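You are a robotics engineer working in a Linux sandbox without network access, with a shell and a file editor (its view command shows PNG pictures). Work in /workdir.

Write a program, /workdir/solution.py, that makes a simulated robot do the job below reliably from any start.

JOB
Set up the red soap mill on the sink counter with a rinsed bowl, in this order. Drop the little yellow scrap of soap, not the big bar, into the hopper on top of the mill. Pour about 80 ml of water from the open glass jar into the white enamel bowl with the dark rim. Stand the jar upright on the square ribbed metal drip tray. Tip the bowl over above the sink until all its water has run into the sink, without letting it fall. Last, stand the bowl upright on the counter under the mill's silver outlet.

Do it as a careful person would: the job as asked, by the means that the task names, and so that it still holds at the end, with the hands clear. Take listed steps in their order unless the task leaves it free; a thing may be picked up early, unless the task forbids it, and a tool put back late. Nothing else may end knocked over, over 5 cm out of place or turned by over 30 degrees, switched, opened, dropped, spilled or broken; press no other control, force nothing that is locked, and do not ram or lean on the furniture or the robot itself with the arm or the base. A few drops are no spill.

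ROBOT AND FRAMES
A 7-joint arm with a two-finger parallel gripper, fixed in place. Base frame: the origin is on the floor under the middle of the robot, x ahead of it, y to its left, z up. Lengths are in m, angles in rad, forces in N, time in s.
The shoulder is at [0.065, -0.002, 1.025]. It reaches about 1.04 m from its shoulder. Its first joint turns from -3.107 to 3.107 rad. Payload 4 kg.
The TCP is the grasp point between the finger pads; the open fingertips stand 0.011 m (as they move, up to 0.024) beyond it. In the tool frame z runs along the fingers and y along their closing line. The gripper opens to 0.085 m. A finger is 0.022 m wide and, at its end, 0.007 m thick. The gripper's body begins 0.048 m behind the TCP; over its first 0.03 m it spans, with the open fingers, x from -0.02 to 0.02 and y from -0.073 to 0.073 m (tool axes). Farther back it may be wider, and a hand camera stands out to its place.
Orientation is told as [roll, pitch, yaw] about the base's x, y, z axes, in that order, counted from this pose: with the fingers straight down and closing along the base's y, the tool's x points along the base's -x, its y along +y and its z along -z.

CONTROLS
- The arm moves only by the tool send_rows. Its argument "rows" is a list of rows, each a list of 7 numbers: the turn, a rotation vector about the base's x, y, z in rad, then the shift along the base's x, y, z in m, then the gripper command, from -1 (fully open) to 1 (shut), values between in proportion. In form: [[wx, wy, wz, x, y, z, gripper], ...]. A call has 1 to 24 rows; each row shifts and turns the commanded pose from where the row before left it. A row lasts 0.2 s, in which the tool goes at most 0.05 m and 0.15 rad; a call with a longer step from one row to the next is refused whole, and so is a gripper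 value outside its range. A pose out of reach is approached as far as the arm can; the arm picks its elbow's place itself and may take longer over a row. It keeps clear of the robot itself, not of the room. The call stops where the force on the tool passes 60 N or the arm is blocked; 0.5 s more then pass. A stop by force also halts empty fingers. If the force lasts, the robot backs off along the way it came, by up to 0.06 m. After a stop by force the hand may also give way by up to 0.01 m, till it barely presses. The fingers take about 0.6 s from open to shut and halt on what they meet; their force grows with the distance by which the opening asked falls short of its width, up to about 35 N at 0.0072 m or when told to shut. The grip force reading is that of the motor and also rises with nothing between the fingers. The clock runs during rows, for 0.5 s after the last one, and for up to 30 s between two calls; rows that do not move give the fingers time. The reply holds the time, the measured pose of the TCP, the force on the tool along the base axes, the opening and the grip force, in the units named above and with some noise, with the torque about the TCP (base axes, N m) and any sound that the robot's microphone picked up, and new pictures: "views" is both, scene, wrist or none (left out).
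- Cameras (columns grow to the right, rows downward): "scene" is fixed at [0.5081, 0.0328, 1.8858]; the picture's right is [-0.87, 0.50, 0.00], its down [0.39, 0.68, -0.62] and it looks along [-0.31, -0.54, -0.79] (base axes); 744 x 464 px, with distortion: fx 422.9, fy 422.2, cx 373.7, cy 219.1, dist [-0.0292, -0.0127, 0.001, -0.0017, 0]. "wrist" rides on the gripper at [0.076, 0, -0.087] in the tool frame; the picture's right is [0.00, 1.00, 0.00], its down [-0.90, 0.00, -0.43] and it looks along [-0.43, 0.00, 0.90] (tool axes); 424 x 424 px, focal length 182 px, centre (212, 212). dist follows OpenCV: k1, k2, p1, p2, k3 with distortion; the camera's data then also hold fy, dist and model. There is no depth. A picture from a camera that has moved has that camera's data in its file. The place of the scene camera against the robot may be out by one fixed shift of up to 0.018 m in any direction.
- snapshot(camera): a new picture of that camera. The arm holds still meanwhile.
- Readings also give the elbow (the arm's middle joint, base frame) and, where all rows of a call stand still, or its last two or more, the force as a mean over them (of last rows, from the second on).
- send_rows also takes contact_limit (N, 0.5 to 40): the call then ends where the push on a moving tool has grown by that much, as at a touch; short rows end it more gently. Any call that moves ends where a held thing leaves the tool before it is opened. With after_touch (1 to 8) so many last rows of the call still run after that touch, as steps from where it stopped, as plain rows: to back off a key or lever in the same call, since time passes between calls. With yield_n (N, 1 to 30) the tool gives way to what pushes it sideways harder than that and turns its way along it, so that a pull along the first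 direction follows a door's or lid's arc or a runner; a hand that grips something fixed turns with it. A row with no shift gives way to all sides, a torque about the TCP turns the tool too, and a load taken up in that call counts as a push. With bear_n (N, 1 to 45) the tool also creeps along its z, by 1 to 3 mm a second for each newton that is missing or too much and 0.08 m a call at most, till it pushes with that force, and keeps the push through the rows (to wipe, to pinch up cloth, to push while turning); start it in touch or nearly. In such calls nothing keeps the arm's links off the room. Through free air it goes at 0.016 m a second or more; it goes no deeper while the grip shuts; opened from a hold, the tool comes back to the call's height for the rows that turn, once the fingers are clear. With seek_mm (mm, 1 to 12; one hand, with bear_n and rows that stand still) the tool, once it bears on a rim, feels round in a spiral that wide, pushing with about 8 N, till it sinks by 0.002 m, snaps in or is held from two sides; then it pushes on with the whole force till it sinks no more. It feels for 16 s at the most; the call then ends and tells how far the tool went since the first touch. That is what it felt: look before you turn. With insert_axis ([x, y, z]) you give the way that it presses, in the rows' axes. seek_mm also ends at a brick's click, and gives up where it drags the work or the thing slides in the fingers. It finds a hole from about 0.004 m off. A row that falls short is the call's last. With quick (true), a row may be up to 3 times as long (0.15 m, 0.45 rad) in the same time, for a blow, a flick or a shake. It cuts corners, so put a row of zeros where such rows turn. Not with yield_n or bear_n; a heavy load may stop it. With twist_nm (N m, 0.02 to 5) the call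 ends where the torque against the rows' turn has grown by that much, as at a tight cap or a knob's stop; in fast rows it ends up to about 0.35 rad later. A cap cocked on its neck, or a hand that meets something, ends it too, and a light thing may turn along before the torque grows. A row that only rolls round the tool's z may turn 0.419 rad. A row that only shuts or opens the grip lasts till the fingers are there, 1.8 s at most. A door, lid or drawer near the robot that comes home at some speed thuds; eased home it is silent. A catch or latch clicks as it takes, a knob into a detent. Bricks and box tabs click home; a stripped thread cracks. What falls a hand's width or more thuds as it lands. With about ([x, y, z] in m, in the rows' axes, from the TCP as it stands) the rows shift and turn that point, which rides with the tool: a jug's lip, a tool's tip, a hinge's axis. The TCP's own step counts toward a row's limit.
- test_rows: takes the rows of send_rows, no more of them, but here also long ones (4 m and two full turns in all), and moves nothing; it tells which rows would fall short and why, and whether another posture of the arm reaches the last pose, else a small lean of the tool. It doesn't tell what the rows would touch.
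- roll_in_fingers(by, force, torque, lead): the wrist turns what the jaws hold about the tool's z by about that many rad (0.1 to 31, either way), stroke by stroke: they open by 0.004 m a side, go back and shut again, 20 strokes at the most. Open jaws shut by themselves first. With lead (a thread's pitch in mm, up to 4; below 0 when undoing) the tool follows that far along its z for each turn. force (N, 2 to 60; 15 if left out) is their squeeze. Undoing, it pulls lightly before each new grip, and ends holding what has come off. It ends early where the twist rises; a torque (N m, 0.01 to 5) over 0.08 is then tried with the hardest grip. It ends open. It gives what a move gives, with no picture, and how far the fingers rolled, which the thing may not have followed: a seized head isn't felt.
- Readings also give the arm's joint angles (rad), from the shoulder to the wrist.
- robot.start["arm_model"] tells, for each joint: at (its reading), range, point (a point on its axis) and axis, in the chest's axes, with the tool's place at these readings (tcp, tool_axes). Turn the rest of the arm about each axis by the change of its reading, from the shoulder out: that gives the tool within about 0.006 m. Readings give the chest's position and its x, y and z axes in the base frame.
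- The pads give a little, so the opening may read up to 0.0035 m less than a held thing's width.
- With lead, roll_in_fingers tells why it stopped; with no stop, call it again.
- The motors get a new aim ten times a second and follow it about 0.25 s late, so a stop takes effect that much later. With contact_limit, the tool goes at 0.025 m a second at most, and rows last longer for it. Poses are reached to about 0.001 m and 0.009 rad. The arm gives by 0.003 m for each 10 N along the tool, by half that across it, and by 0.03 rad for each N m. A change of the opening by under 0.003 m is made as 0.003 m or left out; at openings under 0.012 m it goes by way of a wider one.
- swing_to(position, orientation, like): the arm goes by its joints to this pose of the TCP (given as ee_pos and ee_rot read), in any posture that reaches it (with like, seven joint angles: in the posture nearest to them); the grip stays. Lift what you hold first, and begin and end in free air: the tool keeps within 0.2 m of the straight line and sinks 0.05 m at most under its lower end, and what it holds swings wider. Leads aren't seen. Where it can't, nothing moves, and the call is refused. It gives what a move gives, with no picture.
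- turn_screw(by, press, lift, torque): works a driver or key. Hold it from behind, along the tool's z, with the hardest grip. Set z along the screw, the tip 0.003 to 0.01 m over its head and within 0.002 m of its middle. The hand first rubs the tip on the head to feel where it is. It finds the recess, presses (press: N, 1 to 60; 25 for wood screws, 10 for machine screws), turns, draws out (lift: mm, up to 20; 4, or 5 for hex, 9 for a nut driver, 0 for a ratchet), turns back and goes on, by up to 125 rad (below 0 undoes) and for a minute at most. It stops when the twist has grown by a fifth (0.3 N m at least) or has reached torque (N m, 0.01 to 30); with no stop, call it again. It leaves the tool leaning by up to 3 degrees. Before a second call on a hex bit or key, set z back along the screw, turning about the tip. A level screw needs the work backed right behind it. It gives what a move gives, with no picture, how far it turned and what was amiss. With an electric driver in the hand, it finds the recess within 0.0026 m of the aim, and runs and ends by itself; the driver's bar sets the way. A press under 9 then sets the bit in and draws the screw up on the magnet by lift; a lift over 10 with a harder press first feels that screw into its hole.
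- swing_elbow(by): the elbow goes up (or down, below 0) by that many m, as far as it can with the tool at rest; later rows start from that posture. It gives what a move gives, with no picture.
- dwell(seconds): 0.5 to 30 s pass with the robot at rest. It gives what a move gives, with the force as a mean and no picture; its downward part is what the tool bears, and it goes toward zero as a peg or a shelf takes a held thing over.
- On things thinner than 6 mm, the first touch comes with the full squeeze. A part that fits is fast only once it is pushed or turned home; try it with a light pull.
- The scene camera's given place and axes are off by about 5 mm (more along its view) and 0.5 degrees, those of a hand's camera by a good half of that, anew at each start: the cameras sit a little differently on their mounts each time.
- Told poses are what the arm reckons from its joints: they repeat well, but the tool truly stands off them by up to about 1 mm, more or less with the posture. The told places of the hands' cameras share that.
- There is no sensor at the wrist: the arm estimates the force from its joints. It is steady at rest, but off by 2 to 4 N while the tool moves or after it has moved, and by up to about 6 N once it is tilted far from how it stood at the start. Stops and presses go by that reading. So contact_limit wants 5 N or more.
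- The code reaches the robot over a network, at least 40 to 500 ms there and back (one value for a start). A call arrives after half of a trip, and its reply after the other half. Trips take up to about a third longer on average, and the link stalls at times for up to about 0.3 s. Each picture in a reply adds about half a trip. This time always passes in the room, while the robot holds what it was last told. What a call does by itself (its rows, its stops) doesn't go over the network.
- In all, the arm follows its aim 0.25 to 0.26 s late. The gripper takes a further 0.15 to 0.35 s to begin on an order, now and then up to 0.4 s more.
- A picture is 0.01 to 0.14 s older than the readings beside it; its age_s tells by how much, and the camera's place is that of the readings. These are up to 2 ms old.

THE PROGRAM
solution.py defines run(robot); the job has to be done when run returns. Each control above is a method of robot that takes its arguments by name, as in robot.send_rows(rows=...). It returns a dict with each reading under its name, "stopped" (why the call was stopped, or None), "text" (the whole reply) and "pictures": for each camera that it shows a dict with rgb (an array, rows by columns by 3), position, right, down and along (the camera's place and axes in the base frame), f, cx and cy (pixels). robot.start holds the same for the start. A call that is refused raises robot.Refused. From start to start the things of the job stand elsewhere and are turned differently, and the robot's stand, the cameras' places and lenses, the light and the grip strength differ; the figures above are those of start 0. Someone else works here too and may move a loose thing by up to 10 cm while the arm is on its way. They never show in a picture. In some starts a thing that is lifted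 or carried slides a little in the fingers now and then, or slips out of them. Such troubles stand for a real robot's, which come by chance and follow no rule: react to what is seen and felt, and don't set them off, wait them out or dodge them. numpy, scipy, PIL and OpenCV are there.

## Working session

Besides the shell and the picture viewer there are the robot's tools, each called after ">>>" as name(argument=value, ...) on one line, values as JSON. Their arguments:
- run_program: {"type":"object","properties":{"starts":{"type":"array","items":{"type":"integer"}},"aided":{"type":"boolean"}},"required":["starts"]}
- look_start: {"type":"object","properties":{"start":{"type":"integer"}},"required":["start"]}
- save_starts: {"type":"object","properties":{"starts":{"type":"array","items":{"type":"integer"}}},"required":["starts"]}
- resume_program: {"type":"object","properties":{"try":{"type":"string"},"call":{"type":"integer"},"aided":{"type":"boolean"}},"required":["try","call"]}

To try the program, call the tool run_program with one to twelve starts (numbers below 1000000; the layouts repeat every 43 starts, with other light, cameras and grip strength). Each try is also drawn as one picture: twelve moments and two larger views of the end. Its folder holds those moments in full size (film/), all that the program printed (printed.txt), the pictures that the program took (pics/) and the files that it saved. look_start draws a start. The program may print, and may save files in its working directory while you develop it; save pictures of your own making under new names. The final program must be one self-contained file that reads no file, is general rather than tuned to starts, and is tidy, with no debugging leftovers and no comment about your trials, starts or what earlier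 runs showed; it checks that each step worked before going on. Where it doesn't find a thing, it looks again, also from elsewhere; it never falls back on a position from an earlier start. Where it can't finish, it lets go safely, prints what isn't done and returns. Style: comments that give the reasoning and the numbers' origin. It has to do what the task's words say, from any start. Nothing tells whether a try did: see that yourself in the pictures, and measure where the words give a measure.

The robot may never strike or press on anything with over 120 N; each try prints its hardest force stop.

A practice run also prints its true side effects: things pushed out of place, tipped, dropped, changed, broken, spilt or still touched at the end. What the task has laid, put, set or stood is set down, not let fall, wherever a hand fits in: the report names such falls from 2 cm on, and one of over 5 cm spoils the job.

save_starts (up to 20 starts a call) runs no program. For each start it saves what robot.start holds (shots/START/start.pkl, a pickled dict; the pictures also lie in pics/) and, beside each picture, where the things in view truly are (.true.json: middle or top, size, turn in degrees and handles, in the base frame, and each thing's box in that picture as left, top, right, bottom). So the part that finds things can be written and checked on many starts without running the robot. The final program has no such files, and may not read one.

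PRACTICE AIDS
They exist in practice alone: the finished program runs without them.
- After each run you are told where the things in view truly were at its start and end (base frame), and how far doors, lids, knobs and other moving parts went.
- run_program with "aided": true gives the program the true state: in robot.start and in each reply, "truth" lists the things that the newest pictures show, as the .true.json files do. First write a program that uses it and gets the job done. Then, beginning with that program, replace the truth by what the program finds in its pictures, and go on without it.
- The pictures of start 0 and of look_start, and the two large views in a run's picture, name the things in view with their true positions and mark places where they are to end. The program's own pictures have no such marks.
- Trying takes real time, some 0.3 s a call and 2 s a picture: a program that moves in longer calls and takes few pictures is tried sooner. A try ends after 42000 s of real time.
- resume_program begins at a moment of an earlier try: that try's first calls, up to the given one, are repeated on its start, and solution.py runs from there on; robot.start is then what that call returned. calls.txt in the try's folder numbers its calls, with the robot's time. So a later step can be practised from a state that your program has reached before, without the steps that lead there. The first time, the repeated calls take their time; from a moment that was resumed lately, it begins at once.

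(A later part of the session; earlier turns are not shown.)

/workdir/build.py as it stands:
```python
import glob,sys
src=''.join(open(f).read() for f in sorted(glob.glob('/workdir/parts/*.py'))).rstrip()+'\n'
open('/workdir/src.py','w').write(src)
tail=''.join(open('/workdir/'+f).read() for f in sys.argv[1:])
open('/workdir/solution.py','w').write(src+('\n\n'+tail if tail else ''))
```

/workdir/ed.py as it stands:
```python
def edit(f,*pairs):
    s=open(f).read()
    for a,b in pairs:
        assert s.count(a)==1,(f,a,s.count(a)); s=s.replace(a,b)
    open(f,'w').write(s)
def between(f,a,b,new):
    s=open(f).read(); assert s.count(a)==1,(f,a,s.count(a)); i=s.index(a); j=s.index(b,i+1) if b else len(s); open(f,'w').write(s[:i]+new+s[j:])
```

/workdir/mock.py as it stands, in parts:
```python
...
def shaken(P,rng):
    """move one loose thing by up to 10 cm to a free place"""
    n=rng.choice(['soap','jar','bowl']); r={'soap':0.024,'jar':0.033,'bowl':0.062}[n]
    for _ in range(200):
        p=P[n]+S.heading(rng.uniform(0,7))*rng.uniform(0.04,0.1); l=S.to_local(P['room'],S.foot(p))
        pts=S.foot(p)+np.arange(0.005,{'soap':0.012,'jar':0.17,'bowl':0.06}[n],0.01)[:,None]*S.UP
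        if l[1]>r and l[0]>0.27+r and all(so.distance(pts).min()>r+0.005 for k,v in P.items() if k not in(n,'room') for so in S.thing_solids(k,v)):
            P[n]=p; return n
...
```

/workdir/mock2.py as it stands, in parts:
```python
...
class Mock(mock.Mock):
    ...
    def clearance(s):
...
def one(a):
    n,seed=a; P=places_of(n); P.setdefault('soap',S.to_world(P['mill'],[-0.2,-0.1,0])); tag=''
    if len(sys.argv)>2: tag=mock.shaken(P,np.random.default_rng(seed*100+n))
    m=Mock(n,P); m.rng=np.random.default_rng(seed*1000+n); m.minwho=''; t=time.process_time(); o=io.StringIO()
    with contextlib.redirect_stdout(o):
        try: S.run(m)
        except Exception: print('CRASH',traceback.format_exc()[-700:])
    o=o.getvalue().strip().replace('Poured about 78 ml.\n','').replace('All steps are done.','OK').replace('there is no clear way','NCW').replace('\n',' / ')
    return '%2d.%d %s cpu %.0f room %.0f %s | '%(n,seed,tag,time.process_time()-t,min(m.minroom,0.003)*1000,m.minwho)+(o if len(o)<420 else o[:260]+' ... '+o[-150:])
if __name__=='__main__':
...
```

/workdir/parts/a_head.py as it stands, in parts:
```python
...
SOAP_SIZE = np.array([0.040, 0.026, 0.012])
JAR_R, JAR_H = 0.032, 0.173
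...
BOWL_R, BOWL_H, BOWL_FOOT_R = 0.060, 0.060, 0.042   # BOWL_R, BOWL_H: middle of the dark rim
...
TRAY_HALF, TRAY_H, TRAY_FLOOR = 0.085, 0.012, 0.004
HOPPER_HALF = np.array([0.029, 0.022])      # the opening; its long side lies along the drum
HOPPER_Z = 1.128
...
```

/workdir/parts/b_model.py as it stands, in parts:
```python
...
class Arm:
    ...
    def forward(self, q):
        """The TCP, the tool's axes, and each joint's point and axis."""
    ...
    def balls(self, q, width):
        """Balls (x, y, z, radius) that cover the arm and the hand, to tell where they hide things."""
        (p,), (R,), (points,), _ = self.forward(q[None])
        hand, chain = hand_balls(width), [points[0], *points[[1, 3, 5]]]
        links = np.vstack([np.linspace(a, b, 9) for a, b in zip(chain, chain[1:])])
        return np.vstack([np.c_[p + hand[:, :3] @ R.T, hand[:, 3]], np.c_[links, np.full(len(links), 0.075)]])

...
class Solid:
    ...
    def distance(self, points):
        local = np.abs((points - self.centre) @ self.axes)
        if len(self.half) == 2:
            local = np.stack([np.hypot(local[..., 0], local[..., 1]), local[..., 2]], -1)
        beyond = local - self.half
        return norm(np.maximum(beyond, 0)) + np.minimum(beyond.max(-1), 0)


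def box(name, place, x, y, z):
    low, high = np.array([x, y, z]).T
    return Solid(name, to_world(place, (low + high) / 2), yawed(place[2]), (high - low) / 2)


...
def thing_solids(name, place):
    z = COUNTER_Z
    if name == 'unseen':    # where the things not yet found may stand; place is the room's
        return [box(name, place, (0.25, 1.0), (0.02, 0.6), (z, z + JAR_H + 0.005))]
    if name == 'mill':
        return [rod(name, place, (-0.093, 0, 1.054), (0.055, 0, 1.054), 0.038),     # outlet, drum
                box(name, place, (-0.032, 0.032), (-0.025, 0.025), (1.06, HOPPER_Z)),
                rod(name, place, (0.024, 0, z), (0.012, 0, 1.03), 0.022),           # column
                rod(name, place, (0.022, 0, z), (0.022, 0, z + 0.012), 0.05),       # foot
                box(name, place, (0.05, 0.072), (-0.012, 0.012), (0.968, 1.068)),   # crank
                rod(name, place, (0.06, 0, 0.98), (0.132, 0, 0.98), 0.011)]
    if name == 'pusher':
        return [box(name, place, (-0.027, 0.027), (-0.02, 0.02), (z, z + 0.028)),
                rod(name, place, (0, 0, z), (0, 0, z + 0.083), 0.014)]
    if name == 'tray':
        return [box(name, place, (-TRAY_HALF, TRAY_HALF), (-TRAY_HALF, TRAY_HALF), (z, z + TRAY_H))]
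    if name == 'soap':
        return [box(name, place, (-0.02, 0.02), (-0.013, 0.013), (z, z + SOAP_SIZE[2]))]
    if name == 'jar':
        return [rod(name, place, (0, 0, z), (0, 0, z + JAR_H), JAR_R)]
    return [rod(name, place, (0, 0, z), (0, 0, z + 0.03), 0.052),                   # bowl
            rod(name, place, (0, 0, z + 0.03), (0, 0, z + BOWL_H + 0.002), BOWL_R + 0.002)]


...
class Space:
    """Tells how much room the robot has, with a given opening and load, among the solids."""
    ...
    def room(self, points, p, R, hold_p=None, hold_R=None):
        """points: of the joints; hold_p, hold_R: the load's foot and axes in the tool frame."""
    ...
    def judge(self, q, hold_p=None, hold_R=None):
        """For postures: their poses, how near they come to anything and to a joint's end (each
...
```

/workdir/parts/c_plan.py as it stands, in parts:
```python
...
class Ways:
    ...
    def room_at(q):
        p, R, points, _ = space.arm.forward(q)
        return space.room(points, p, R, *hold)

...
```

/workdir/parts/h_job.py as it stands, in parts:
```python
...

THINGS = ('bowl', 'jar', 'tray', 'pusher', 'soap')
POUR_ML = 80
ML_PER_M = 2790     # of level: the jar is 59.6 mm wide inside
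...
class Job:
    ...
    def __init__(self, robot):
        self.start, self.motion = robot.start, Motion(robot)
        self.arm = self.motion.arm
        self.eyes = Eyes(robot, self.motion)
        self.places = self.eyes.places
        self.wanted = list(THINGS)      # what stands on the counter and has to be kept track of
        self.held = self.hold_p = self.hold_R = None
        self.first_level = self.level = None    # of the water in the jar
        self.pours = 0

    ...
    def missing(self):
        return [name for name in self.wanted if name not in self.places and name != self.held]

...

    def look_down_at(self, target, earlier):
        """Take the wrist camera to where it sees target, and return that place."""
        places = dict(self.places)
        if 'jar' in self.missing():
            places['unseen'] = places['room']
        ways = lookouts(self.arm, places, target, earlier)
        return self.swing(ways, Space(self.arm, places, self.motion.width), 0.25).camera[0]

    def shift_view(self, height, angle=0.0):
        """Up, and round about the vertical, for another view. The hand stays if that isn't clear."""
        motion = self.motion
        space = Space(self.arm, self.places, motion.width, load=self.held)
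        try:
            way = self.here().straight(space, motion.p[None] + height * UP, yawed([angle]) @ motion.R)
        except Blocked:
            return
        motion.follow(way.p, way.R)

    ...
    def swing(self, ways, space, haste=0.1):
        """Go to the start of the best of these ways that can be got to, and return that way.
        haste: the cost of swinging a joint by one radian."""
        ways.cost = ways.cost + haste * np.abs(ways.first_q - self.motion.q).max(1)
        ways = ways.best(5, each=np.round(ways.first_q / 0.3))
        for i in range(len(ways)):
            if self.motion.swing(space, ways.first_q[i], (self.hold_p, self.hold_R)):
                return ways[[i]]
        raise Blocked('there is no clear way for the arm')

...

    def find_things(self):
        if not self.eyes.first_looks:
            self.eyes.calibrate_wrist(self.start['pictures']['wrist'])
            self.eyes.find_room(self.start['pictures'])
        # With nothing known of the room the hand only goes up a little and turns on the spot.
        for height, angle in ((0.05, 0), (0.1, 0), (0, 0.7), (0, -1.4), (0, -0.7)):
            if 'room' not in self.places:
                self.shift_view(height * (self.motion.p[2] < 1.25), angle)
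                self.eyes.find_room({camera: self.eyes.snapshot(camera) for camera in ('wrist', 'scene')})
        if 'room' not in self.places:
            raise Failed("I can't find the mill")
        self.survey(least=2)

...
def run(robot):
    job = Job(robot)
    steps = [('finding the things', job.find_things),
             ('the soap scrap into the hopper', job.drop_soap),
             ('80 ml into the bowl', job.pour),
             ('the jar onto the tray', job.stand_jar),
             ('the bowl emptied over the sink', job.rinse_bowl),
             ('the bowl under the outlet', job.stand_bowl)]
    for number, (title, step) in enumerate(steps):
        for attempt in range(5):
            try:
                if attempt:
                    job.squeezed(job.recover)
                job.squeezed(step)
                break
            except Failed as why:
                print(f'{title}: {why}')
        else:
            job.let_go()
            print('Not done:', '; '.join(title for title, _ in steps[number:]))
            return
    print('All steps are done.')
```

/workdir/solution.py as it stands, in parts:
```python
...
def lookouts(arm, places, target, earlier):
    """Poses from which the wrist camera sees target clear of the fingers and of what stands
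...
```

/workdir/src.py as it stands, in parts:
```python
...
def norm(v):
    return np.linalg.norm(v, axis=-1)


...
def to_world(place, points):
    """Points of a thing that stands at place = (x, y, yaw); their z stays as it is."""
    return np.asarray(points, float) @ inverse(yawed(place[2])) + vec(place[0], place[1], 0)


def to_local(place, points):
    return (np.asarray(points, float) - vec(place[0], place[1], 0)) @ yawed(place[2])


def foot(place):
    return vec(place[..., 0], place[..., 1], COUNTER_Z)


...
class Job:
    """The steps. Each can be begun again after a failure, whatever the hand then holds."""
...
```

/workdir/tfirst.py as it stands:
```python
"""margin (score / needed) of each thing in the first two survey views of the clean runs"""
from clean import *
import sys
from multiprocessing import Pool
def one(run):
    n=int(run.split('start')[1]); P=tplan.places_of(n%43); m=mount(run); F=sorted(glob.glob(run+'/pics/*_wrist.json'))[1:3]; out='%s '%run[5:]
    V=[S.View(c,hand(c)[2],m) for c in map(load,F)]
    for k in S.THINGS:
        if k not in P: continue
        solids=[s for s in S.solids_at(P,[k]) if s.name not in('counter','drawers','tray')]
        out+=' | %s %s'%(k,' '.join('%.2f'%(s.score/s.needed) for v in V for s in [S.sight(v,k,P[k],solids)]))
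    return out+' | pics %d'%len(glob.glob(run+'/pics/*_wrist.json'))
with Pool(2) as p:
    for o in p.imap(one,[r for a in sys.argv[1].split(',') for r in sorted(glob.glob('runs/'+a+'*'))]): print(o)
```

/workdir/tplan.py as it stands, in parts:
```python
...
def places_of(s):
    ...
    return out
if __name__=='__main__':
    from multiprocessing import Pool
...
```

```bash
cd /workdir && sed -n 215,275p parts/b_model.py; sed -n 140,235p parts/c_plan.py; sed -n 60,113p parts/f_motion.py
```

```text
class Space:
    """Tells how much room the robot has, with a given opening and load, among the solids."""

    ENOUGH = 0.035      # more room than this earns nothing

    def __init__(self, arm, places, width=OPEN, load=None, without=None, rest='counter'):
        """without: the thing that the fingers go for or leave; rest: what the load may touch."""
        self.arm, self.hand, self.load, self.rest = arm, hand_balls(width), load, rest
        self.least, self.least_limit = arm.margins
        self.reaching = (load or without) == 'soap'     # the pads then go down to the counter
        self.solids = stand_solids() + solids_at(places, (load, without))

    def room(self, points, p, R, hold_p=None, hold_R=None):
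        """points: of the joints; hold_p, hold_R: the load's foot and axes in the tool frame."""
        shoulder, elbow, wrist = points[:, 1, None], points[:, 3, None], points[:, 5, None]
        share = LINK_BALLS[:, :1]
        centres = [p[:, None] + self.hand[:, :3] @ inverse(R),
                   elbow + np.abs(share) * np.where(share < 0, shoulder - elbow, wrist - elbow)]
        radii = [self.hand[:, 3], LINK_BALLS[:, 1]]
        if self.load:
            balls = LOAD_BALLS[self.load]
            centres.append((p + apply(R, hold_p))[:, None] + balls[:, :3] @ inverse(R @ hold_R))
            radii.append(balls[:, 3])
        centres, radii = np.float32(np.concatenate(centres, 1)), np.float32(np.concatenate(radii))
        index = np.arange(len(radii))
        is_load = index >= len(self.hand) + len(LINK_BALLS)
        is_link = (index >= len(self.hand)) & ~is_load
        reach = radii[:, None] + self.ENOUGH
        low, high = centres.min(0) - reach, centres.max(0) + reach
        room = np.full(len(p), self.ENOUGH)
        for solid in self.solids:
            near = ((high > solid.centre - solid.span) & (low < solid.centre + solid.span)).all(1)
            if solid.name == 'counter' and self.reaching:
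                near &= index >= PAD_BALLS
            if solid.name in ('counter', self.rest):
                near &= ~is_load
            if solid.name == 'pedestal':
                near[len(self.hand)] = False
            if near.any():
                room = np.minimum(room, (solid.distance(centres[:, near]) - radii[near]).min(1))
        # The hand and its load against the upper arm.
        along = np.float32((elbow - shoulder) / self.arm.upper)
        offset = centres[:, ~is_link] - np.float32(shoulder)
        offset -= along * np.clip((offset * along).sum(-1, keepdims=True), 0, self.arm.upper)
        return np.minimum(room, (norm(offset) - radii[~is_link]).min(1) - 0.08)

    def judge(self, q, hold_p=None, hold_R=None):
        """For postures: their poses, how near they come to anything and to a joint's end (each
        from 0 for far to 1, and more in a squeeze), and whether they are allowed."""
        p, R, points, _ = self.arm.forward(q)
        room, limit = self.room(points, p, R, hold_p, hold_R), self.arm.limit_room(q)
        near = (1 - room / self.ENOUGH) ** 2 + np.maximum(MARGINS[0][0] - room, 0) / 0.002
        return (p, R, near, np.maximum(1 - limit / 0.45, 0) ** 2,
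                (room > self.least) & (limit > self.least_limit))


        """Those ways for whose poses p, R there is a clear posture, with the cost of the best."""
        trial = self[:]
        trial.origin, trial.cost = np.arange(len(self)), np.zeros(len(self))
        trial = trial.posed(space, p, R, swivels=(0, -45, 45))
        trial = trial.best(len(trial), each=trial.origin[:, None])
        ways = self[trial.origin]
        ways.outlook = trial.cost
        return ways

    def promising(self, count, each):
        """The count ways with the least cost and outlook; at most a few of those alike in each."""
        order = np.argsort(self.cost + self.outlook)
        kind = np.unique(np.round(each, 3)[order], axis=0, return_inverse=True)[1].ravel()
        by_kind = np.argsort(kind, kind='stable')
        rank = np.empty(len(kind), int)
        rank[by_kind] = np.arange(len(kind)) - np.searchsorted(kind[by_kind], kind[by_kind])
        return self[order[np.argsort(rank, kind='stable')[:count]]]


def swing_cost(space, starts, ends, hold):
    """The cost of going straight by the joints from starts to ends; infinite if not clear."""
    def room_at(q):
        p, R, points, _ = space.arm.forward(q)
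        return space.room(points, p, R, *hold)

    steps = np.ceil(np.abs(ends - starts).max(1) / 0.04).clip(1)
    cost, worst = np.abs(ends - starts).max(1), np.zeros(len(ends))
    least = np.minimum(room_at(starts) - 0.004, space.least)
    for step in range(1, int(steps.max()) + 1):
        i = np.flatnonzero(np.isfinite(cost) & (steps >= step))
        if not len(i):
            break
        room = room_at(starts[i] + (ends - starts)[i] * step / steps[i, None])
        # Near its ends a swing may be as tight as they are; between, it needs 2 cm.
        needed = np.minimum(least[i] + 0.003 * step, space.least + 0.003 * (steps[i] - step))
        cost[i[room < np.minimum(needed, 0.02)]] = np.inf
        worst[i] = np.maximum(worst[i], 1 - room / space.ENOUGH)
    return cost + worst


def plan_swing(space, start, end, hold, rng, direct):
    """Postures that lead from start to end by the joints. If that can't be done directly, a tree of
    clear swings is grown from either end, through random postures, till the two meet."""
    if direct and np.isfinite(swing_cost(space, start[None], end[None], hold)[0]):
        return [end]
    trees = [[(0, [start])], [(0, [end])]]      # for each branch: its cost and its postures
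    for _ in range(7):
        tips = [np.array([branch[-1] for _, branch in tree]) for tree in trees]
        a, b = (rng.choice(postures, 500) for postures in tips)
        vias = (a + (b - a) * rng.uniform(-0.2, 1.2, (500, 1)).clip(0, 1)
                + rng.normal(0, 1, (500, 7)) * rng.uniform(0.2, 0.6, (500, 1)))
        p, _, near, _, allowed = space.judge(vias, *hold)
        vias = vias[allowed & (near == 0) & (p[:, 2] > COUNTER_Z + 0.05)]
        if not len(vias):
            continue
        grown = []
        for side, tree in enumerate(trees):
            # The joints near the shoulder move the arm the most.
            nearest = norm((vias[:, None] - tips[side]) * [3, 3, 2, 2, 1, 1, 0.5]).argmin(1)
            ends = (vias, tips[1][nearest]) if side else (tips[0][nearest], vias)
            grown.append([(tree[i][0] + cost, tree[i][1] + [via])
                          for i, via, cost in zip(nearest, vias, swing_cost(space, *ends, hold))])
            tree += [branch for branch in grown[-1] if np.isfinite(branch[0])]
        there, back = min(zip(*grown), key=lambda pair: pair[0][0] + pair[1][0])
        if np.isfinite(there[0] + back[0]):
            return tightened(space, there[1] + back[1][-2::-1], hold, rng)[1:]
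    return None


def tightened(space, path, hold, rng):
    """Draw each inner posture toward its neighbours' middle, as far as the swings stay clear."""
    for i in 2 * list(range(1, len(path) - 1)):
        before, after = np.tile(path[i - 1], (80, 1)), np.tile(path[i + 1], (80, 1))
        shares = np.vstack([np.zeros(7), rng.uniform(-0.3, 1.6, (79, 7)).clip(0, 1)])
        tries = path[i] + shares * ((before + after) / 2 - path[i])
        cost = swing_cost(space, before, tries, hold) + swing_cost(space, tries, after, hold)
        cost[space.judge(tries, *hold)[2] > 0] = np.inf
        path[i] = tries[np.argmin(cost + 0.3 * (norm(tries - before) + norm(tries - after)))]
    return path


def swing_legs(arm, start, end):
    """swing_to wants the tool near the straight line between its ends, and not much below them.
    Legs this short leave it no reason to take another way than the one that was checked."""
    p = arm.forward(np.linspace(start, end, 13))[0]
    stray = norm(p - np.linspace(p[0], p[-1], 13)).max()
    if stray < 0.05 and p[:, 2].min() > min(p[0, 2], p[-1, 2]) - 0.02 and np.abs(end - start).max() < 1.6:
        return [end]
    middle = (start + end) / 2
    return swing_legs(arm, start, middle) + swing_legs(arm, middle, end)



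    def follow(self, ps, Rs, **options):
        """Along a route, with a halt at each corner so that none is cut."""
        for p, R in zip(ps, Rs):
            if norm(p - self.p) > 0.0015 or norm(turn_between(self.R, R)) > 0.012:
                self.trail.append((self.p, self.R))
                self.go(p, R, **options)

    def retrace(self):
        """Back to the trail's last corner, through postures that the arm has had before."""
        self.go(*self.trail.pop())

    def swing(self, space, end, hold):
        """By the joints to a posture. Tells whether there was a clear way."""
        refused, self.trail = False, []
        for _ in range(4):
            vias = plan_swing(space, self.q, end, hold, self.rng, direct=not refused)
            if vias is None:
                break
            refused |= not self.swing_along([q for a, b in zip([self.q] + vias, vias)
                                             for q in swing_legs(self.arm, a, b)])
            if self.arm.apart(end, self.q)[0] < 0.025:
                return True
        return False

    def swing_along(self, legs):
        """Through these postures while the robot keeps to them. False if it refuses the way."""
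        while legs:
            (p,), (R,), _, _ = self.arm.forward(legs[0][None])
            angles = Rotation.from_matrix(R @ TOOL_DOWN).as_euler('xyz')
            try:
                stopped = self.note(self.robot.swing_to(position=p.tolist(), orientation=angles.tolist(),
                                                        like=legs[0].tolist()))
            except self.robot.Refused:      # it may still take the leg's halves
                if np.abs(legs[0] - self.q).max() < 0.2:
                    return False
                legs.insert(0, (self.q + legs[0]) / 2)
                continue
            if stopped:
                raise Failed(f'a swing was stopped ({stopped})')
            # Where two joints lie in line, the robot shares out their turn in its own way. The
            # rest of the swing has then to be checked anew.
            if np.abs(legs.pop(0) - self.q).max() > 0.2:
                break
        return True

    def open_to(self, width):
        self.grip = float(np.clip(1 - 2 * width / OPEN, -1, 1))
        self.send(np.zeros((4, 6)))

    def wait(self, seconds):
        self.note(self.robot.dwell(seconds=seconds))
```

```bash
cd /workdir && export OMP_NUM_THREADS=1 OPENBLAS_NUM_THREADS=1 && python3 - <<'E'
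from ed import *
edit('parts/b_model.py',
("""    if name == 'unseen':    # where the things not yet found may stand; place is the room's
        return [box(name, place, (0.25, 1.0), (0.02, 0.6), (z, z + JAR_H + 0.005))]
""","""    if name == 'unseen':    # where the things not yet found may stand: the room's place, their height
        return [box(name, place[:3], (0.25, 1.0), (0.02, 0.6), (z, z + place[3] + 0.005))]
"""),
("(0, 0, z + 0.083), 0.014)]","(0, 0, z + PUSHER_H), 0.014)]"))
edit('parts/a_head.py',
("HOPPER_HALF = np","PUSHER_H = 0.083\nHOPPER_HALF = np"))
edit('parts/h_job.py',
("THINGS = ('bowl', 'jar', 'tray', 'pusher', 'soap')\n",
 "HEIGHTS = {'bowl': BOWL_H, 'jar': JAR_H, 'tray': TRAY_H, 'pusher': PUSHER_H, 'soap': SOAP_SIZE[2]}\n"),
("self.wanted = list(THINGS)      # what","self.wanted = list(HEIGHTS)     # what"))
between('parts/h_job.py',"    def look_down_at(","    def shift_view(",'''    def look_down_at(self, target, earlier):
        """Take the wrist camera to where it sees target, and return that place. The hand keeps above
        the height of whatever is missing; if it is lower, it first goes straight up, where it can."""
        motion, places = self.motion, dict(self.places)
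        if self.missing():
            places['unseen'] = np.r_[places['room'], max(HEIGHTS[name] for name in self.missing())]
        space = Space(self.arm, places, motion.width)
        for _ in range(4):
            if space.judge(motion.q[None])[4][0]:
                break
            self.shift_view(0.06)
        else:
            space = Space(self.arm, self.places, motion.width)
        return self.swing(lookouts(self.arm, places, target, earlier), space, 0.25).camera[0]

''')
E
python3 build.py; grep -n THINGS solution.py; sed -i 's/S\.THINGS/S.HEIGHTS/' mock.py tfirst.py treplay.py; sed -n 75,112p parts/c_plan.py; python3 tcover.py
```

```text
        """Go on in a straight line, as rows would. Ways that don't get through are dropped."""
        R = self.R if R is None else R
        ways = self[:]
        ways.route_p = np.concatenate([self.route_p, p[:, None]], 1)
        ways.route_R = np.concatenate([self.route_R, R[:, None]], 1)
        ways.shift, ways.spin, ways.p, ways.R = p - self.p, turn_between(self.R, R), p, R
        # A turn swings the hand's far parts about 0.2 m out.
        ways.steps = np.ceil(np.maximum(norm(ways.shift), 0.2 * norm(ways.spin)) / stride - 1e-6)
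        ways.worst = np.zeros(len(ways))
        q, cost, allowed = ways.q.copy(), ways.cost.copy(), np.ones(len(ways), bool)
        for step in range(1, int(ways.steps.max()) + 1):
            i = np.flatnonzero(allowed & (ways.steps >= step))
            if not len(i):
                break
            left = 1 - step / ways.steps[i, None]
            goal = p[i] - left * ways.shift[i]
            next_q = space.arm.track(q[i], goal, turn(-left * ways.spin[i]) @ R[i])
            got, _, near, strain, clear = space.judge(
                next_q, *(h if h is None else h[i] for h in ways.holds()))
            # Joints that race mean a pose near a singular one, where the arm leaves the plan.
            race = np.abs(next_q - q[i]).max(1) * 0.02 / stride
            allowed[i] = clear & (race < 0.45) & (norm(got - goal) < 0.002)
            ways.worst[i] = np.maximum(ways.worst[i], near + strain + 4 * race ** 2)
            cost[i] += stride * (0.5 + 2 * near + 2 * race)
            q[i] = next_q
        ways.q, ways.cost = q, cost + ways.worst
        return ways.keep(allowed)

    def carried(self, space, goal_p, goal_R):
        """Carry the load upright to these poses: low and straight where that can be done, else
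        round or over what is between, if need be after drawing it out of a tight place."""
        self.goal_p, self.goal_R = goal_p, goal_R
        self.origin = np.arange(len(self))
        found, todo = [], self
        for height, aside, back in CARRY_WAYS:
            try:
                found.append(todo.carried_by(space, height, aside, back))
            except Blocked:
bowl looks, travel, cpu, px 50/90/98, blocked: mean [ 8.   12.53  4.45  1.37  1.73  1.91  0.  ] max [ 8.   15.69  5.9   1.41  1.85  2.06  0.  ]
jar looks, travel, cpu, px 50/90/98, blocked: mean [ 8.   14.35  5.02  1.07  1.44  1.75  0.  ] max [ 8.   18.78  6.38  1.14  1.51  2.14  0.  ]
soap looks, travel, cpu, px 50/90/98, blocked: mean [ 8.   12.66  4.5   1.62  1.96  2.17  0.  ] max [ 8.   16.98  6.05  1.66  2.13  2.29  0.  ]
```

```bash
cd /workdir && export OMP_NUM_THREADS=1 OPENBLAS_NUM_THREADS=1 && python3 - <<'E'
from ed import *
edit('parts/b_model.py',
("    def judge(self, q, hold_p","""    def room_at(self, q, *hold):
        p, R, points, _ = self.arm.forward(q)
        return self.room(points, p, R, *hold)

    def judge(self, q, hold_p"""))
edit('parts/c_plan.py',
("""    def room_at(q):
        p, R, points, _ = space.arm.forward(q)
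        return space.room(points, p, R, *hold)

""",""),
("np.minimum(room_at(starts) - 0.004","np.minimum(space.room_at(starts, *hold) - 0.004"),
("room = room_at(starts[i] + (ends - starts)[i] * step / steps[i, None])","room = space.room_at(starts[i] + (ends - starts)[i] * step / steps[i, None], *hold)"))
between('parts/h_job.py',"    def look_down_at(","    def shift_view(",'''    def look_down_at(self, target, earlier):
        """Take the wrist camera to where it sees target, and return that place. The hand keeps above
        the height of whatever is missing, and first goes straight up if it is lower."""
        motion, places = self.motion, dict(self.places)
        if self.missing():
            places['unseen'] = np.r_[places['room'], max(HEIGHTS[name] for name in self.missing())]
        space, known = (Space(self.arm, at, motion.width) for at in (places, self.places))
        for _ in range(5):
            if space.room_at(motion.q[None]) >= min(known.room_at(motion.q[None]), 0):
                break
            self.shift_view(0.05)
        else:       # it can't: then it keeps clear of what is known
            space = known
        return self.swing(lookouts(self.arm, places, target, earlier), space, 0.25).camera[0]

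''')
E
python3 build.py
cat > mock3.py <<'E'
"""mock2 plus: one thing is moved and lost from sight at a random look; it is seen again only from a lookout. Clearance is also checked along swings."""
import sys,io,time,contextlib,traceback,numpy as np,mock2,mock,src as S
from tplan import places_of
class Mock(mock2.Mock):
    def swing_to(s,position,orientation,like):
        q0=s.q.copy()
        for q in np.linspace(q0,like,12)[1:]: s.q=q; s.clearance()
        s.q=q0; return super().swing_to(position,orientation,like)
class Eyes(mock2.Eyes):
    def look(s,cams,names,*a):
        m=s.robot; st=[x.name for x in traceback.extract_stack()]
        if 'find_things' not in st and not m.held:
            m.when-=1
            if m.when==0:
                for _ in range(9):
                    Q={k:v.copy() for k,v in m.P.items()}
                    try: n=mock.shaken(Q,m.rng)
                    except KeyError: continue
                    if n not in names: continue
                    pts=m.arm.balls(m.q,m.w)
                    if min((so.distance(pts[:,:3])-pts[:,3]).min() for so in S.thing_solids(n,Q[n]))>0.01:
                        m.P[n]=Q[n]; m.lost=n; s.places.pop(n,None); print('[%s lost in %s z %.2f]'%(n,st[-3],m.p[2]-0.91)); break
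        if st[-3]=='survey': m.lost=None
        super().look(cams,[n for n in names if n!=m.lost],*a)
S.Eyes=Eyes
def one(a):
    n,seed=a; P=places_of(n); P.setdefault('soap',S.to_world(P['mill'],[-0.2,-0.1,0]))
    m=Mock(n,P); m.rng=np.random.default_rng(seed*1000+n); m.minwho=''; m.lost=None; m.when=m.rng.integers(1,14); t=time.process_time(); o=io.StringIO()
    with contextlib.redirect_stdout(o):
        try: S.run(m)
        except Exception: print('CRASH',traceback.format_exc()[-700:])
    o=o.getvalue().strip().replace('Poured about 78 ml.\n','').replace('All steps are done.','OK').replace('there is no clear way','NCW').replace('\n',' / ')
    return '%2d.%d cpu %.0f room %.0f %s | '%(n,seed,time.process_time()-t,min(m.minroom,0.003)*1000,m.minwho[:70])+(o if len(o)<320 else o[:200]+' ... '+o[-110:])
if __name__=='__main__':
    from multiprocessing import Pool
    with Pool(2) as p:
        for o in p.imap(one,eval(sys.argv[1])): print(o,flush=True)
E
nohup python3 mock3.py "[(n,s) for s in (21,22) for n in range(43)]" > m3.txt 2>&1 &
sleep 570; cat m3.txt
```

```text
 0.21 cpu 39 room 3  | [bowl lost in approach z 0.09] / OK
 1.21 cpu 24 room 3  | [jar lost in approach z 0.08] / OK
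 2.21 cpu 36 room 3  | [soap lost in approach z 0.02] / (pour m1) / OK
 3.21 cpu 32 room -17 mill/jar/load squeezed>pour>take>open_to | [soap lost in approach z 0.03] / OK
 4.21 cpu 48 room -1 mill/jar/load squeezed>pour>take>open_to | [bowl lost in reach z 0.13] / OK
 5.21 cpu 42 room -12 mill/jar/load squeezed>pour>take>open_to | [bowl lost in approach z 0.11] / OK
 6.21 cpu 42 room 3  | [bowl lost in reach z 0.08] / OK
 7.21 cpu 45 room 3  | [bowl lost in reach z 0.13] / OK
 8.21 cpu 51 room 3  | [bowl lost in approach z 0.06] / OK
 9.21 cpu 25 room 3  | [bowl lost in approach z 0.08] / OK
10.21 cpu 45 room 3  | [bowl lost in approach z 0.11] / OK
11.21 cpu 34 room 3  | [bowl lost in approach z 0.08] / OK
12.21 cpu 37 room 3  | [bowl lost in approach z 0.02] / OK
13.21 cpu 33 room 3  | [jar lost in approach z 0.03] / OK
14.21 cpu 30 room 3  | [bowl lost in approach z 0.04] / OK
15.21 cpu 40 room 3  | [jar lost in reach z 0.13] / OK
16.21 cpu 60 room 3  | [bowl lost in set_down z 0.20] / OK
17.21 cpu 39 room -15 mill/jar/load squeezed>pour>take>open_to | [soap lost in approach z 0.08] / OK
18.21 cpu 52 room 3  | [bowl lost in approach z 0.08] / OK
19.21 cpu 37 room 3  | [bowl lost in approach z 0.12] / OK
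20.21 cpu 50 room 3  | [bowl lost in approach z 0.08] / OK
21.21 cpu 34 room 3  | [bowl lost in set_down z 0.13] / OK
22.21 cpu 42 room 3 mill/jar/load squeezed>pour>take>reach>with_room>set_down>carry | [bowl lost in set_down z 0.20] / OK
23.21 cpu 70 room 3  | [bowl lost in approach z 0.08] / (pour m2) / 80 ml into the bowl: NCW for the arm / OK
24.21 cpu 27 room 3  | [jar lost in reach z 0.11] / OK
```

```bash
cd /workdir && pgrep -fc mock3; wc -l m3.txt; tail -n +26 m3.txt; md5sum solution.py src.py
```

```text
3
48 m3.txt
25.21 cpu 52 room 3  | [bowl lost in approach z 0.06] / OK
26.21 cpu 47 room 3  | [bowl lost in reach z 0.13] / OK
27.21 cpu 50 room 3  | [bowl lost in reach z 0.13] / OK
28.21 cpu 49 room 3  | [soap lost in approach z 0.07] / OK
29.21 cpu 47 room 3  | [bowl lost in reach z 0.13] / OK
30.21 cpu 50 room 3  | [bowl lost in approach z 0.11] / OK
31.21 cpu 40 room 3  | [jar lost in approach z 0.09] / OK
32.21 cpu 46 room 3  | [bowl lost in approach z 0.11] / OK
33.21 cpu 39 room 3  | [bowl lost in approach z 0.08] / OK
34.21 cpu 34 room 3  | [bowl lost in approach z 0.02] / OK
35.21 cpu 32 room 3  | [bowl lost in reach z 0.10] / OK
36.21 cpu 34 room 3  | [jar lost in approach z 0.09] / OK
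37.21 cpu 25 room 3  | OK
38.21 cpu 51 room 3  | [soap lost in set_down z 0.15] / OK
39.21 cpu 29 room 3  | [soap lost in approach z 0.05] / OK
40.21 cpu 34 room 3  | [bowl lost in approach z 0.08] / OK
41.21 cpu 39 room 3  | [bowl lost in reach z 0.15] / OK
42.21 cpu 25 room 2 pusher/None/hand6 squeezed>drop_soap>take>reach>approach | [jar lost in approach z 0.08] / OK
 0.22 cpu 34 room 3  | [jar lost in approach z 0.03] / OK
 1.22 cpu 30 room 3  | [bowl lost in approach z 0.12] / OK
 2.22 cpu 41 room 3  | [bowl lost in approach z 0.10] / OK
 3.22 cpu 46 room -17 mill/jar/load squeezed>pour>take>open_to | [bowl lost in reach z 0.13] / OK
 4.22 cpu 32 room -1 mill/jar/load squeezed>pour>take>open_to | [soap lost in approach z 0.08] / OK
d1dbae48aec7349a3a45a16802ece412  solution.py
d1dbae48aec7349a3a45a16802ece412  src.py
```

```bash
cd /workdir && export OMP_NUM_THREADS=1 OPENBLAS_NUM_THREADS=1 && cat > dev_lose.py <<'E'
# ---- development only: forget a thing once while the hand is low, and keep it unseen for four looks of the search
_look=Eyes.look; _state={'n':0,'hide':0}
def _look2(self,cameras,names,balls):
    st=[x.name for x in _tb.extract_stack()]
    if 'approach' in st:
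        _state['n']+=1
        if _state['n']==2:
            _state['name']='bowl' if self.places['mill'][1]<-0.75 else 'jar'; _state['hide']=4; _state['was']=self.places.pop(_state['name']); print('forgot',_state['name'],'at z',self.motion.p[2])
    if _state['hide']:
        names=[n for n in names if n!=_state['name']]
        if 'survey' in st: _state['hide']-=1; print('  search from',self.motion.p)
    _look(self,cameras,names,balls)
    if 'was' in _state and _state['name'] in self.places: print('found again, off by',norm(self.places[_state['name']][:2]-_state.pop('was')[:2]))
Eyes.look=_look2
E
sleep 500; wc -l m3.txt
```

```text
71 m3.txt
```

```bash
cd /workdir && while pgrep -f mock3.py >/dev/null; do sleep 5; done; wc -l m3.txt; grep -vc "OK$" m3.txt; grep -v "room 3  | \[[a-z_ 0-9.]*\] / OK" m3.txt | tail -n +8; python3 build.py dev_log.py dev_lose.py
```

```text
86 m3.txt
2
37.21 cpu 25 room 3  | OK
42.21 cpu 25 room 2 pusher/None/hand6 squeezed>drop_soap>take>reach>approach | [jar lost in approach z 0.08] / OK
 3.22 cpu 46 room -17 mill/jar/load squeezed>pour>take>open_to | [bowl lost in reach z 0.13] / OK
 4.22 cpu 32 room -1 mill/jar/load squeezed>pour>take>open_to | [soap lost in approach z 0.08] / OK
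 5.22 cpu 46 room -12 mill/jar/load squeezed>pour>take>open_to | [bowl lost in reach z 0.13] / OK
16.22 cpu 117 room 3  | [jar lost in approach z 0.12] / (pour m2) / 80 ml into the bowl: things stand too close for the hand, and there is no way to make room / (pour m2) / 80 ml into the bowl: things stand too close for the ... ot done: 80 ml into the bowl; the jar onto the tray; the bowl emptied over the sink; the bowl under the outlet
17.22 cpu 38 room -15 mill/jar/load squeezed>pour>take>open_to | [bowl lost in approach z 0.03] / OK
23.22 cpu 35 room 2 bowl/jar/hand10 squeezed>pour>pour_once | [bowl lost in reach z 0.13] / (pour m1) / OK
29.22 cpu 40 room 2 tray/bowl/link6 squeezed>rinse_bowl>tip | [bowl lost in approach z 0.10] / OK
37.22 cpu 93 room 3  | [jar lost in approach z 0.10] / (pour m2) / 80 ml into the bowl: things stand too close for the hand, and there is no way to make room / (pour m2) / 80 ml into the bowl: things stand too close for the ... ot done: 80 ml into the bowl; the jar onto the tray; the bowl emptied over the sink; the bowl under the outlet
39.22 cpu 27 room 3  | OK
42.22 cpu 61 room 2 pusher/None/hand1 squeezed>drop_soap>take>reach>approach | [soap lost in approach z 0.05] / (drop_soap m1) / OK
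```

```bash
cd /workdir && export OMP_NUM_THREADS=1 OPENBLAS_NUM_THREADS=1 && cat > t3.py <<'E'
import mock3,mock,src as S,numpy as np,pickle
keep={}
_s=mock.shaken
def sh(P,rng):
    n=_s(P,rng); keep['P']=P; return n
mock.shaken=sh
class Stop(Exception): pass
def stop(s): raise SystemExit
S.Job.pour=stop
for a in((16,22),(37,22)):
    try: mock3.one(a)
    except SystemExit: pass
    P=keep['P']; print(a,{k:S.to_local(P['room'],S.foot(v))[:2].round(3) for k,v in P.items() if k!='room'},'robot',S.to_local(P['room'],np.array([0.065,0,0]))[:2].round(2)); pickle.dump(P,open('P%d.pkl'%a[0],'wb'))
E
python3 t3.py; sed -n 135,165p parts/d_steps.py; sed -n 300,370p parts/d_steps.py
```

```text
    return picked(ways.straight(space, stand_off(ways.p, ways.R), stride=0.012))


def soap_drops(ways, arm, places, width):
    """Over the hopper, turned so that the scrap's shadow fits well into the opening."""
    mill = places['mill']
    ways = ways.fork(azimuth=EVERY_15, pitch=np.radians(np.arange(10, 91, 10)))
    R = pointing(mill[2] + ways.azimuth, ways.pitch)
    # The scrap's corners are rounded by about 2 mm.
    corners = grid((-0.018, 0.018), (-0.012, 0.012), (-0.005, 0.005)) @ inverse(R @ ways.hold_R)
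    spare = (HOPPER_HALF - np.abs(corners @ yawed(mill[2]))[..., :2].max(1)).min(1)
    middle = apply(R, ways.hold_p + ways.hold_R[:, :, 2] * SOAP_SIZE[2] / 2)
    pad = fingertip(width) * np.sin(ways.pitch) + 0.011 * np.cos(ways.pitch)
    height = np.maximum(pad + 0.008, 0.002 - middle[:, 2] - corners[..., 2].min(1))
    ways.drop_p, ways.drop_R = vec(mill[0] - middle[:, 0], mill[1] - middle[:, 1], HOPPER_Z + height), R
    # Let go end first, it may stay standing on the drum.
    ways.cost = ways.cost + (np.maximum(0.009 - spare, 0) / 0.003) ** 2 + 4 * (R @ ways.hold_R)[:, 2, 0] ** 2
    ways = ways.keep(spare > 0.002)
    space = Space(arm, places, width + 0.02, load='soap', rest='mill')
    ways = ways.posed(space, ways.drop_p + 0.04 * UP, ways.drop_R)
    return ways.straight(space, ways.drop_p, stride=0.01)


def jar_grips(arm, places, styles=POURING_GRIPS):
    place = places['jar']
    ways = Ways.one(opening=OPEN, size=HELD_WIDTH['jar']).fork(azimuth=EVERY_15, style=range(len(styles)))
    ways.pitch, ways.height, ways.cost = np.array(styles)[ways.style.astype(int)].T
    ways.grip_R = pointing(ways.azimuth, np.radians(ways.pitch))
    ways.grip_p = foot(place) + ways.height[:, None] * UP
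    return lifted(gripped(ways, place, yawed(ways.azimuth)), arm, places, 'jar')



def outlet_spot(places):
    return to_world(places['mill'], [OUTLET_X, 0, COUNTER_Z])


def outlet_stands(ways, arm, places, count):
    ways = ways.fork(facing=EVERY_15)
    ways.spot = np.tile(outlet_spot(places), (len(ways), 1))
    return set_downs(ways, arm, places, 'bowl', count)


def varied(ways, count):
    """The best of the ways, as unlike in their grips as they can be."""
    ways.outlook = np.zeros(len(ways))
    return ways.promising(count, each=np.c_[ways.grip_R[:, :, 2], ways.flip])


def jar_ways(arm, places):
    """Grips on the jar from which the pour and the tray can both be reached."""
    ways = pours(varied(jar_grips(arm, places), 60), arm, places, 300)
    return tray_stands(varied(ways, 30), arm, places, 200)


def bowl_ways(arm, places):
    """Grips on the bowl from which the sink and the mill can both be reached."""
    ways = tips(varied(bowl_grips(arm, places), 50), arm, places, 300)
    return outlet_stands(varied(ways, 40), arm, places, 200)


def spot_stands(ways, arm, places, name, spot):
    ways = ways.fork(facing=EVERY_15)
    ways.spot = np.tile(foot(spot), (len(ways), 1))
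    return set_downs(ways, arm, places, name, 150)


def free_spots(places, name, near):
    """Up to five spots on the counter beside the sink with much room round them, 8 cm or more apart."""
    spots = to_world(places['room'], grid(np.arange(0.34, 0.86, 0.02), np.arange(0.08, 0.3, 0.02),
                                          [COUNTER_Z + 0.01]))
    room = np.min([solid.distance(spots + z * UP) for solid in solids_at(places, ('room', name))
                   for z in (0, 0.13)], 0)
    merit = np.minimum(room, 0.16) - 0.05 * norm(spots - near)
    merit[room < LOAD_RADIUS[name] + 0.02] = -np.inf
    for _ in range(5):
        if np.isfinite(merit.max()):
            spot = spots[np.argmax(merit)]
            merit[norm(spots - spot) < 0.08] = -np.inf
            yield vec(spot[0], spot[1], 0)


def clearing(arm, places, wanted, names):
    """Which of these things to move, to which spot and by which grips, so that the wanted step
    finds a way."""
    for name in names:
        for spot in free_spots(places, name, foot(places[name])):
            def ways(arm, places):
                grips = jar_grips(arm, places, MOVING_GRIPS) if name == 'jar' else bowl_grips(arm, places)
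                return spot_stands(varied(grips, 30), arm, places, name, spot)
            try:
                ways(arm, places)
                wanted(arm, {**places, name: spot})
                return name, spot, ways
            except Blocked:
                continue
    raise Cramped('things stand too close for the hand, and there is no way to make room')Traceback (most recent call last):
  File "/workdir/t3.py", line 13, in <module>
    P=keep['P']; print(a,{k:S.to_local(P['room'],S.foot(v))[:2].round(3) for k,v in P.items() if k!='room'},'robot',S.to_local(P['room'],np.array([0.065,0,0]))[:2].round(2)); pickle.dump(P,open('P%d.pkl'%a[0],'wb'))
      ~~~~^^^^^
KeyError: 'P'
```

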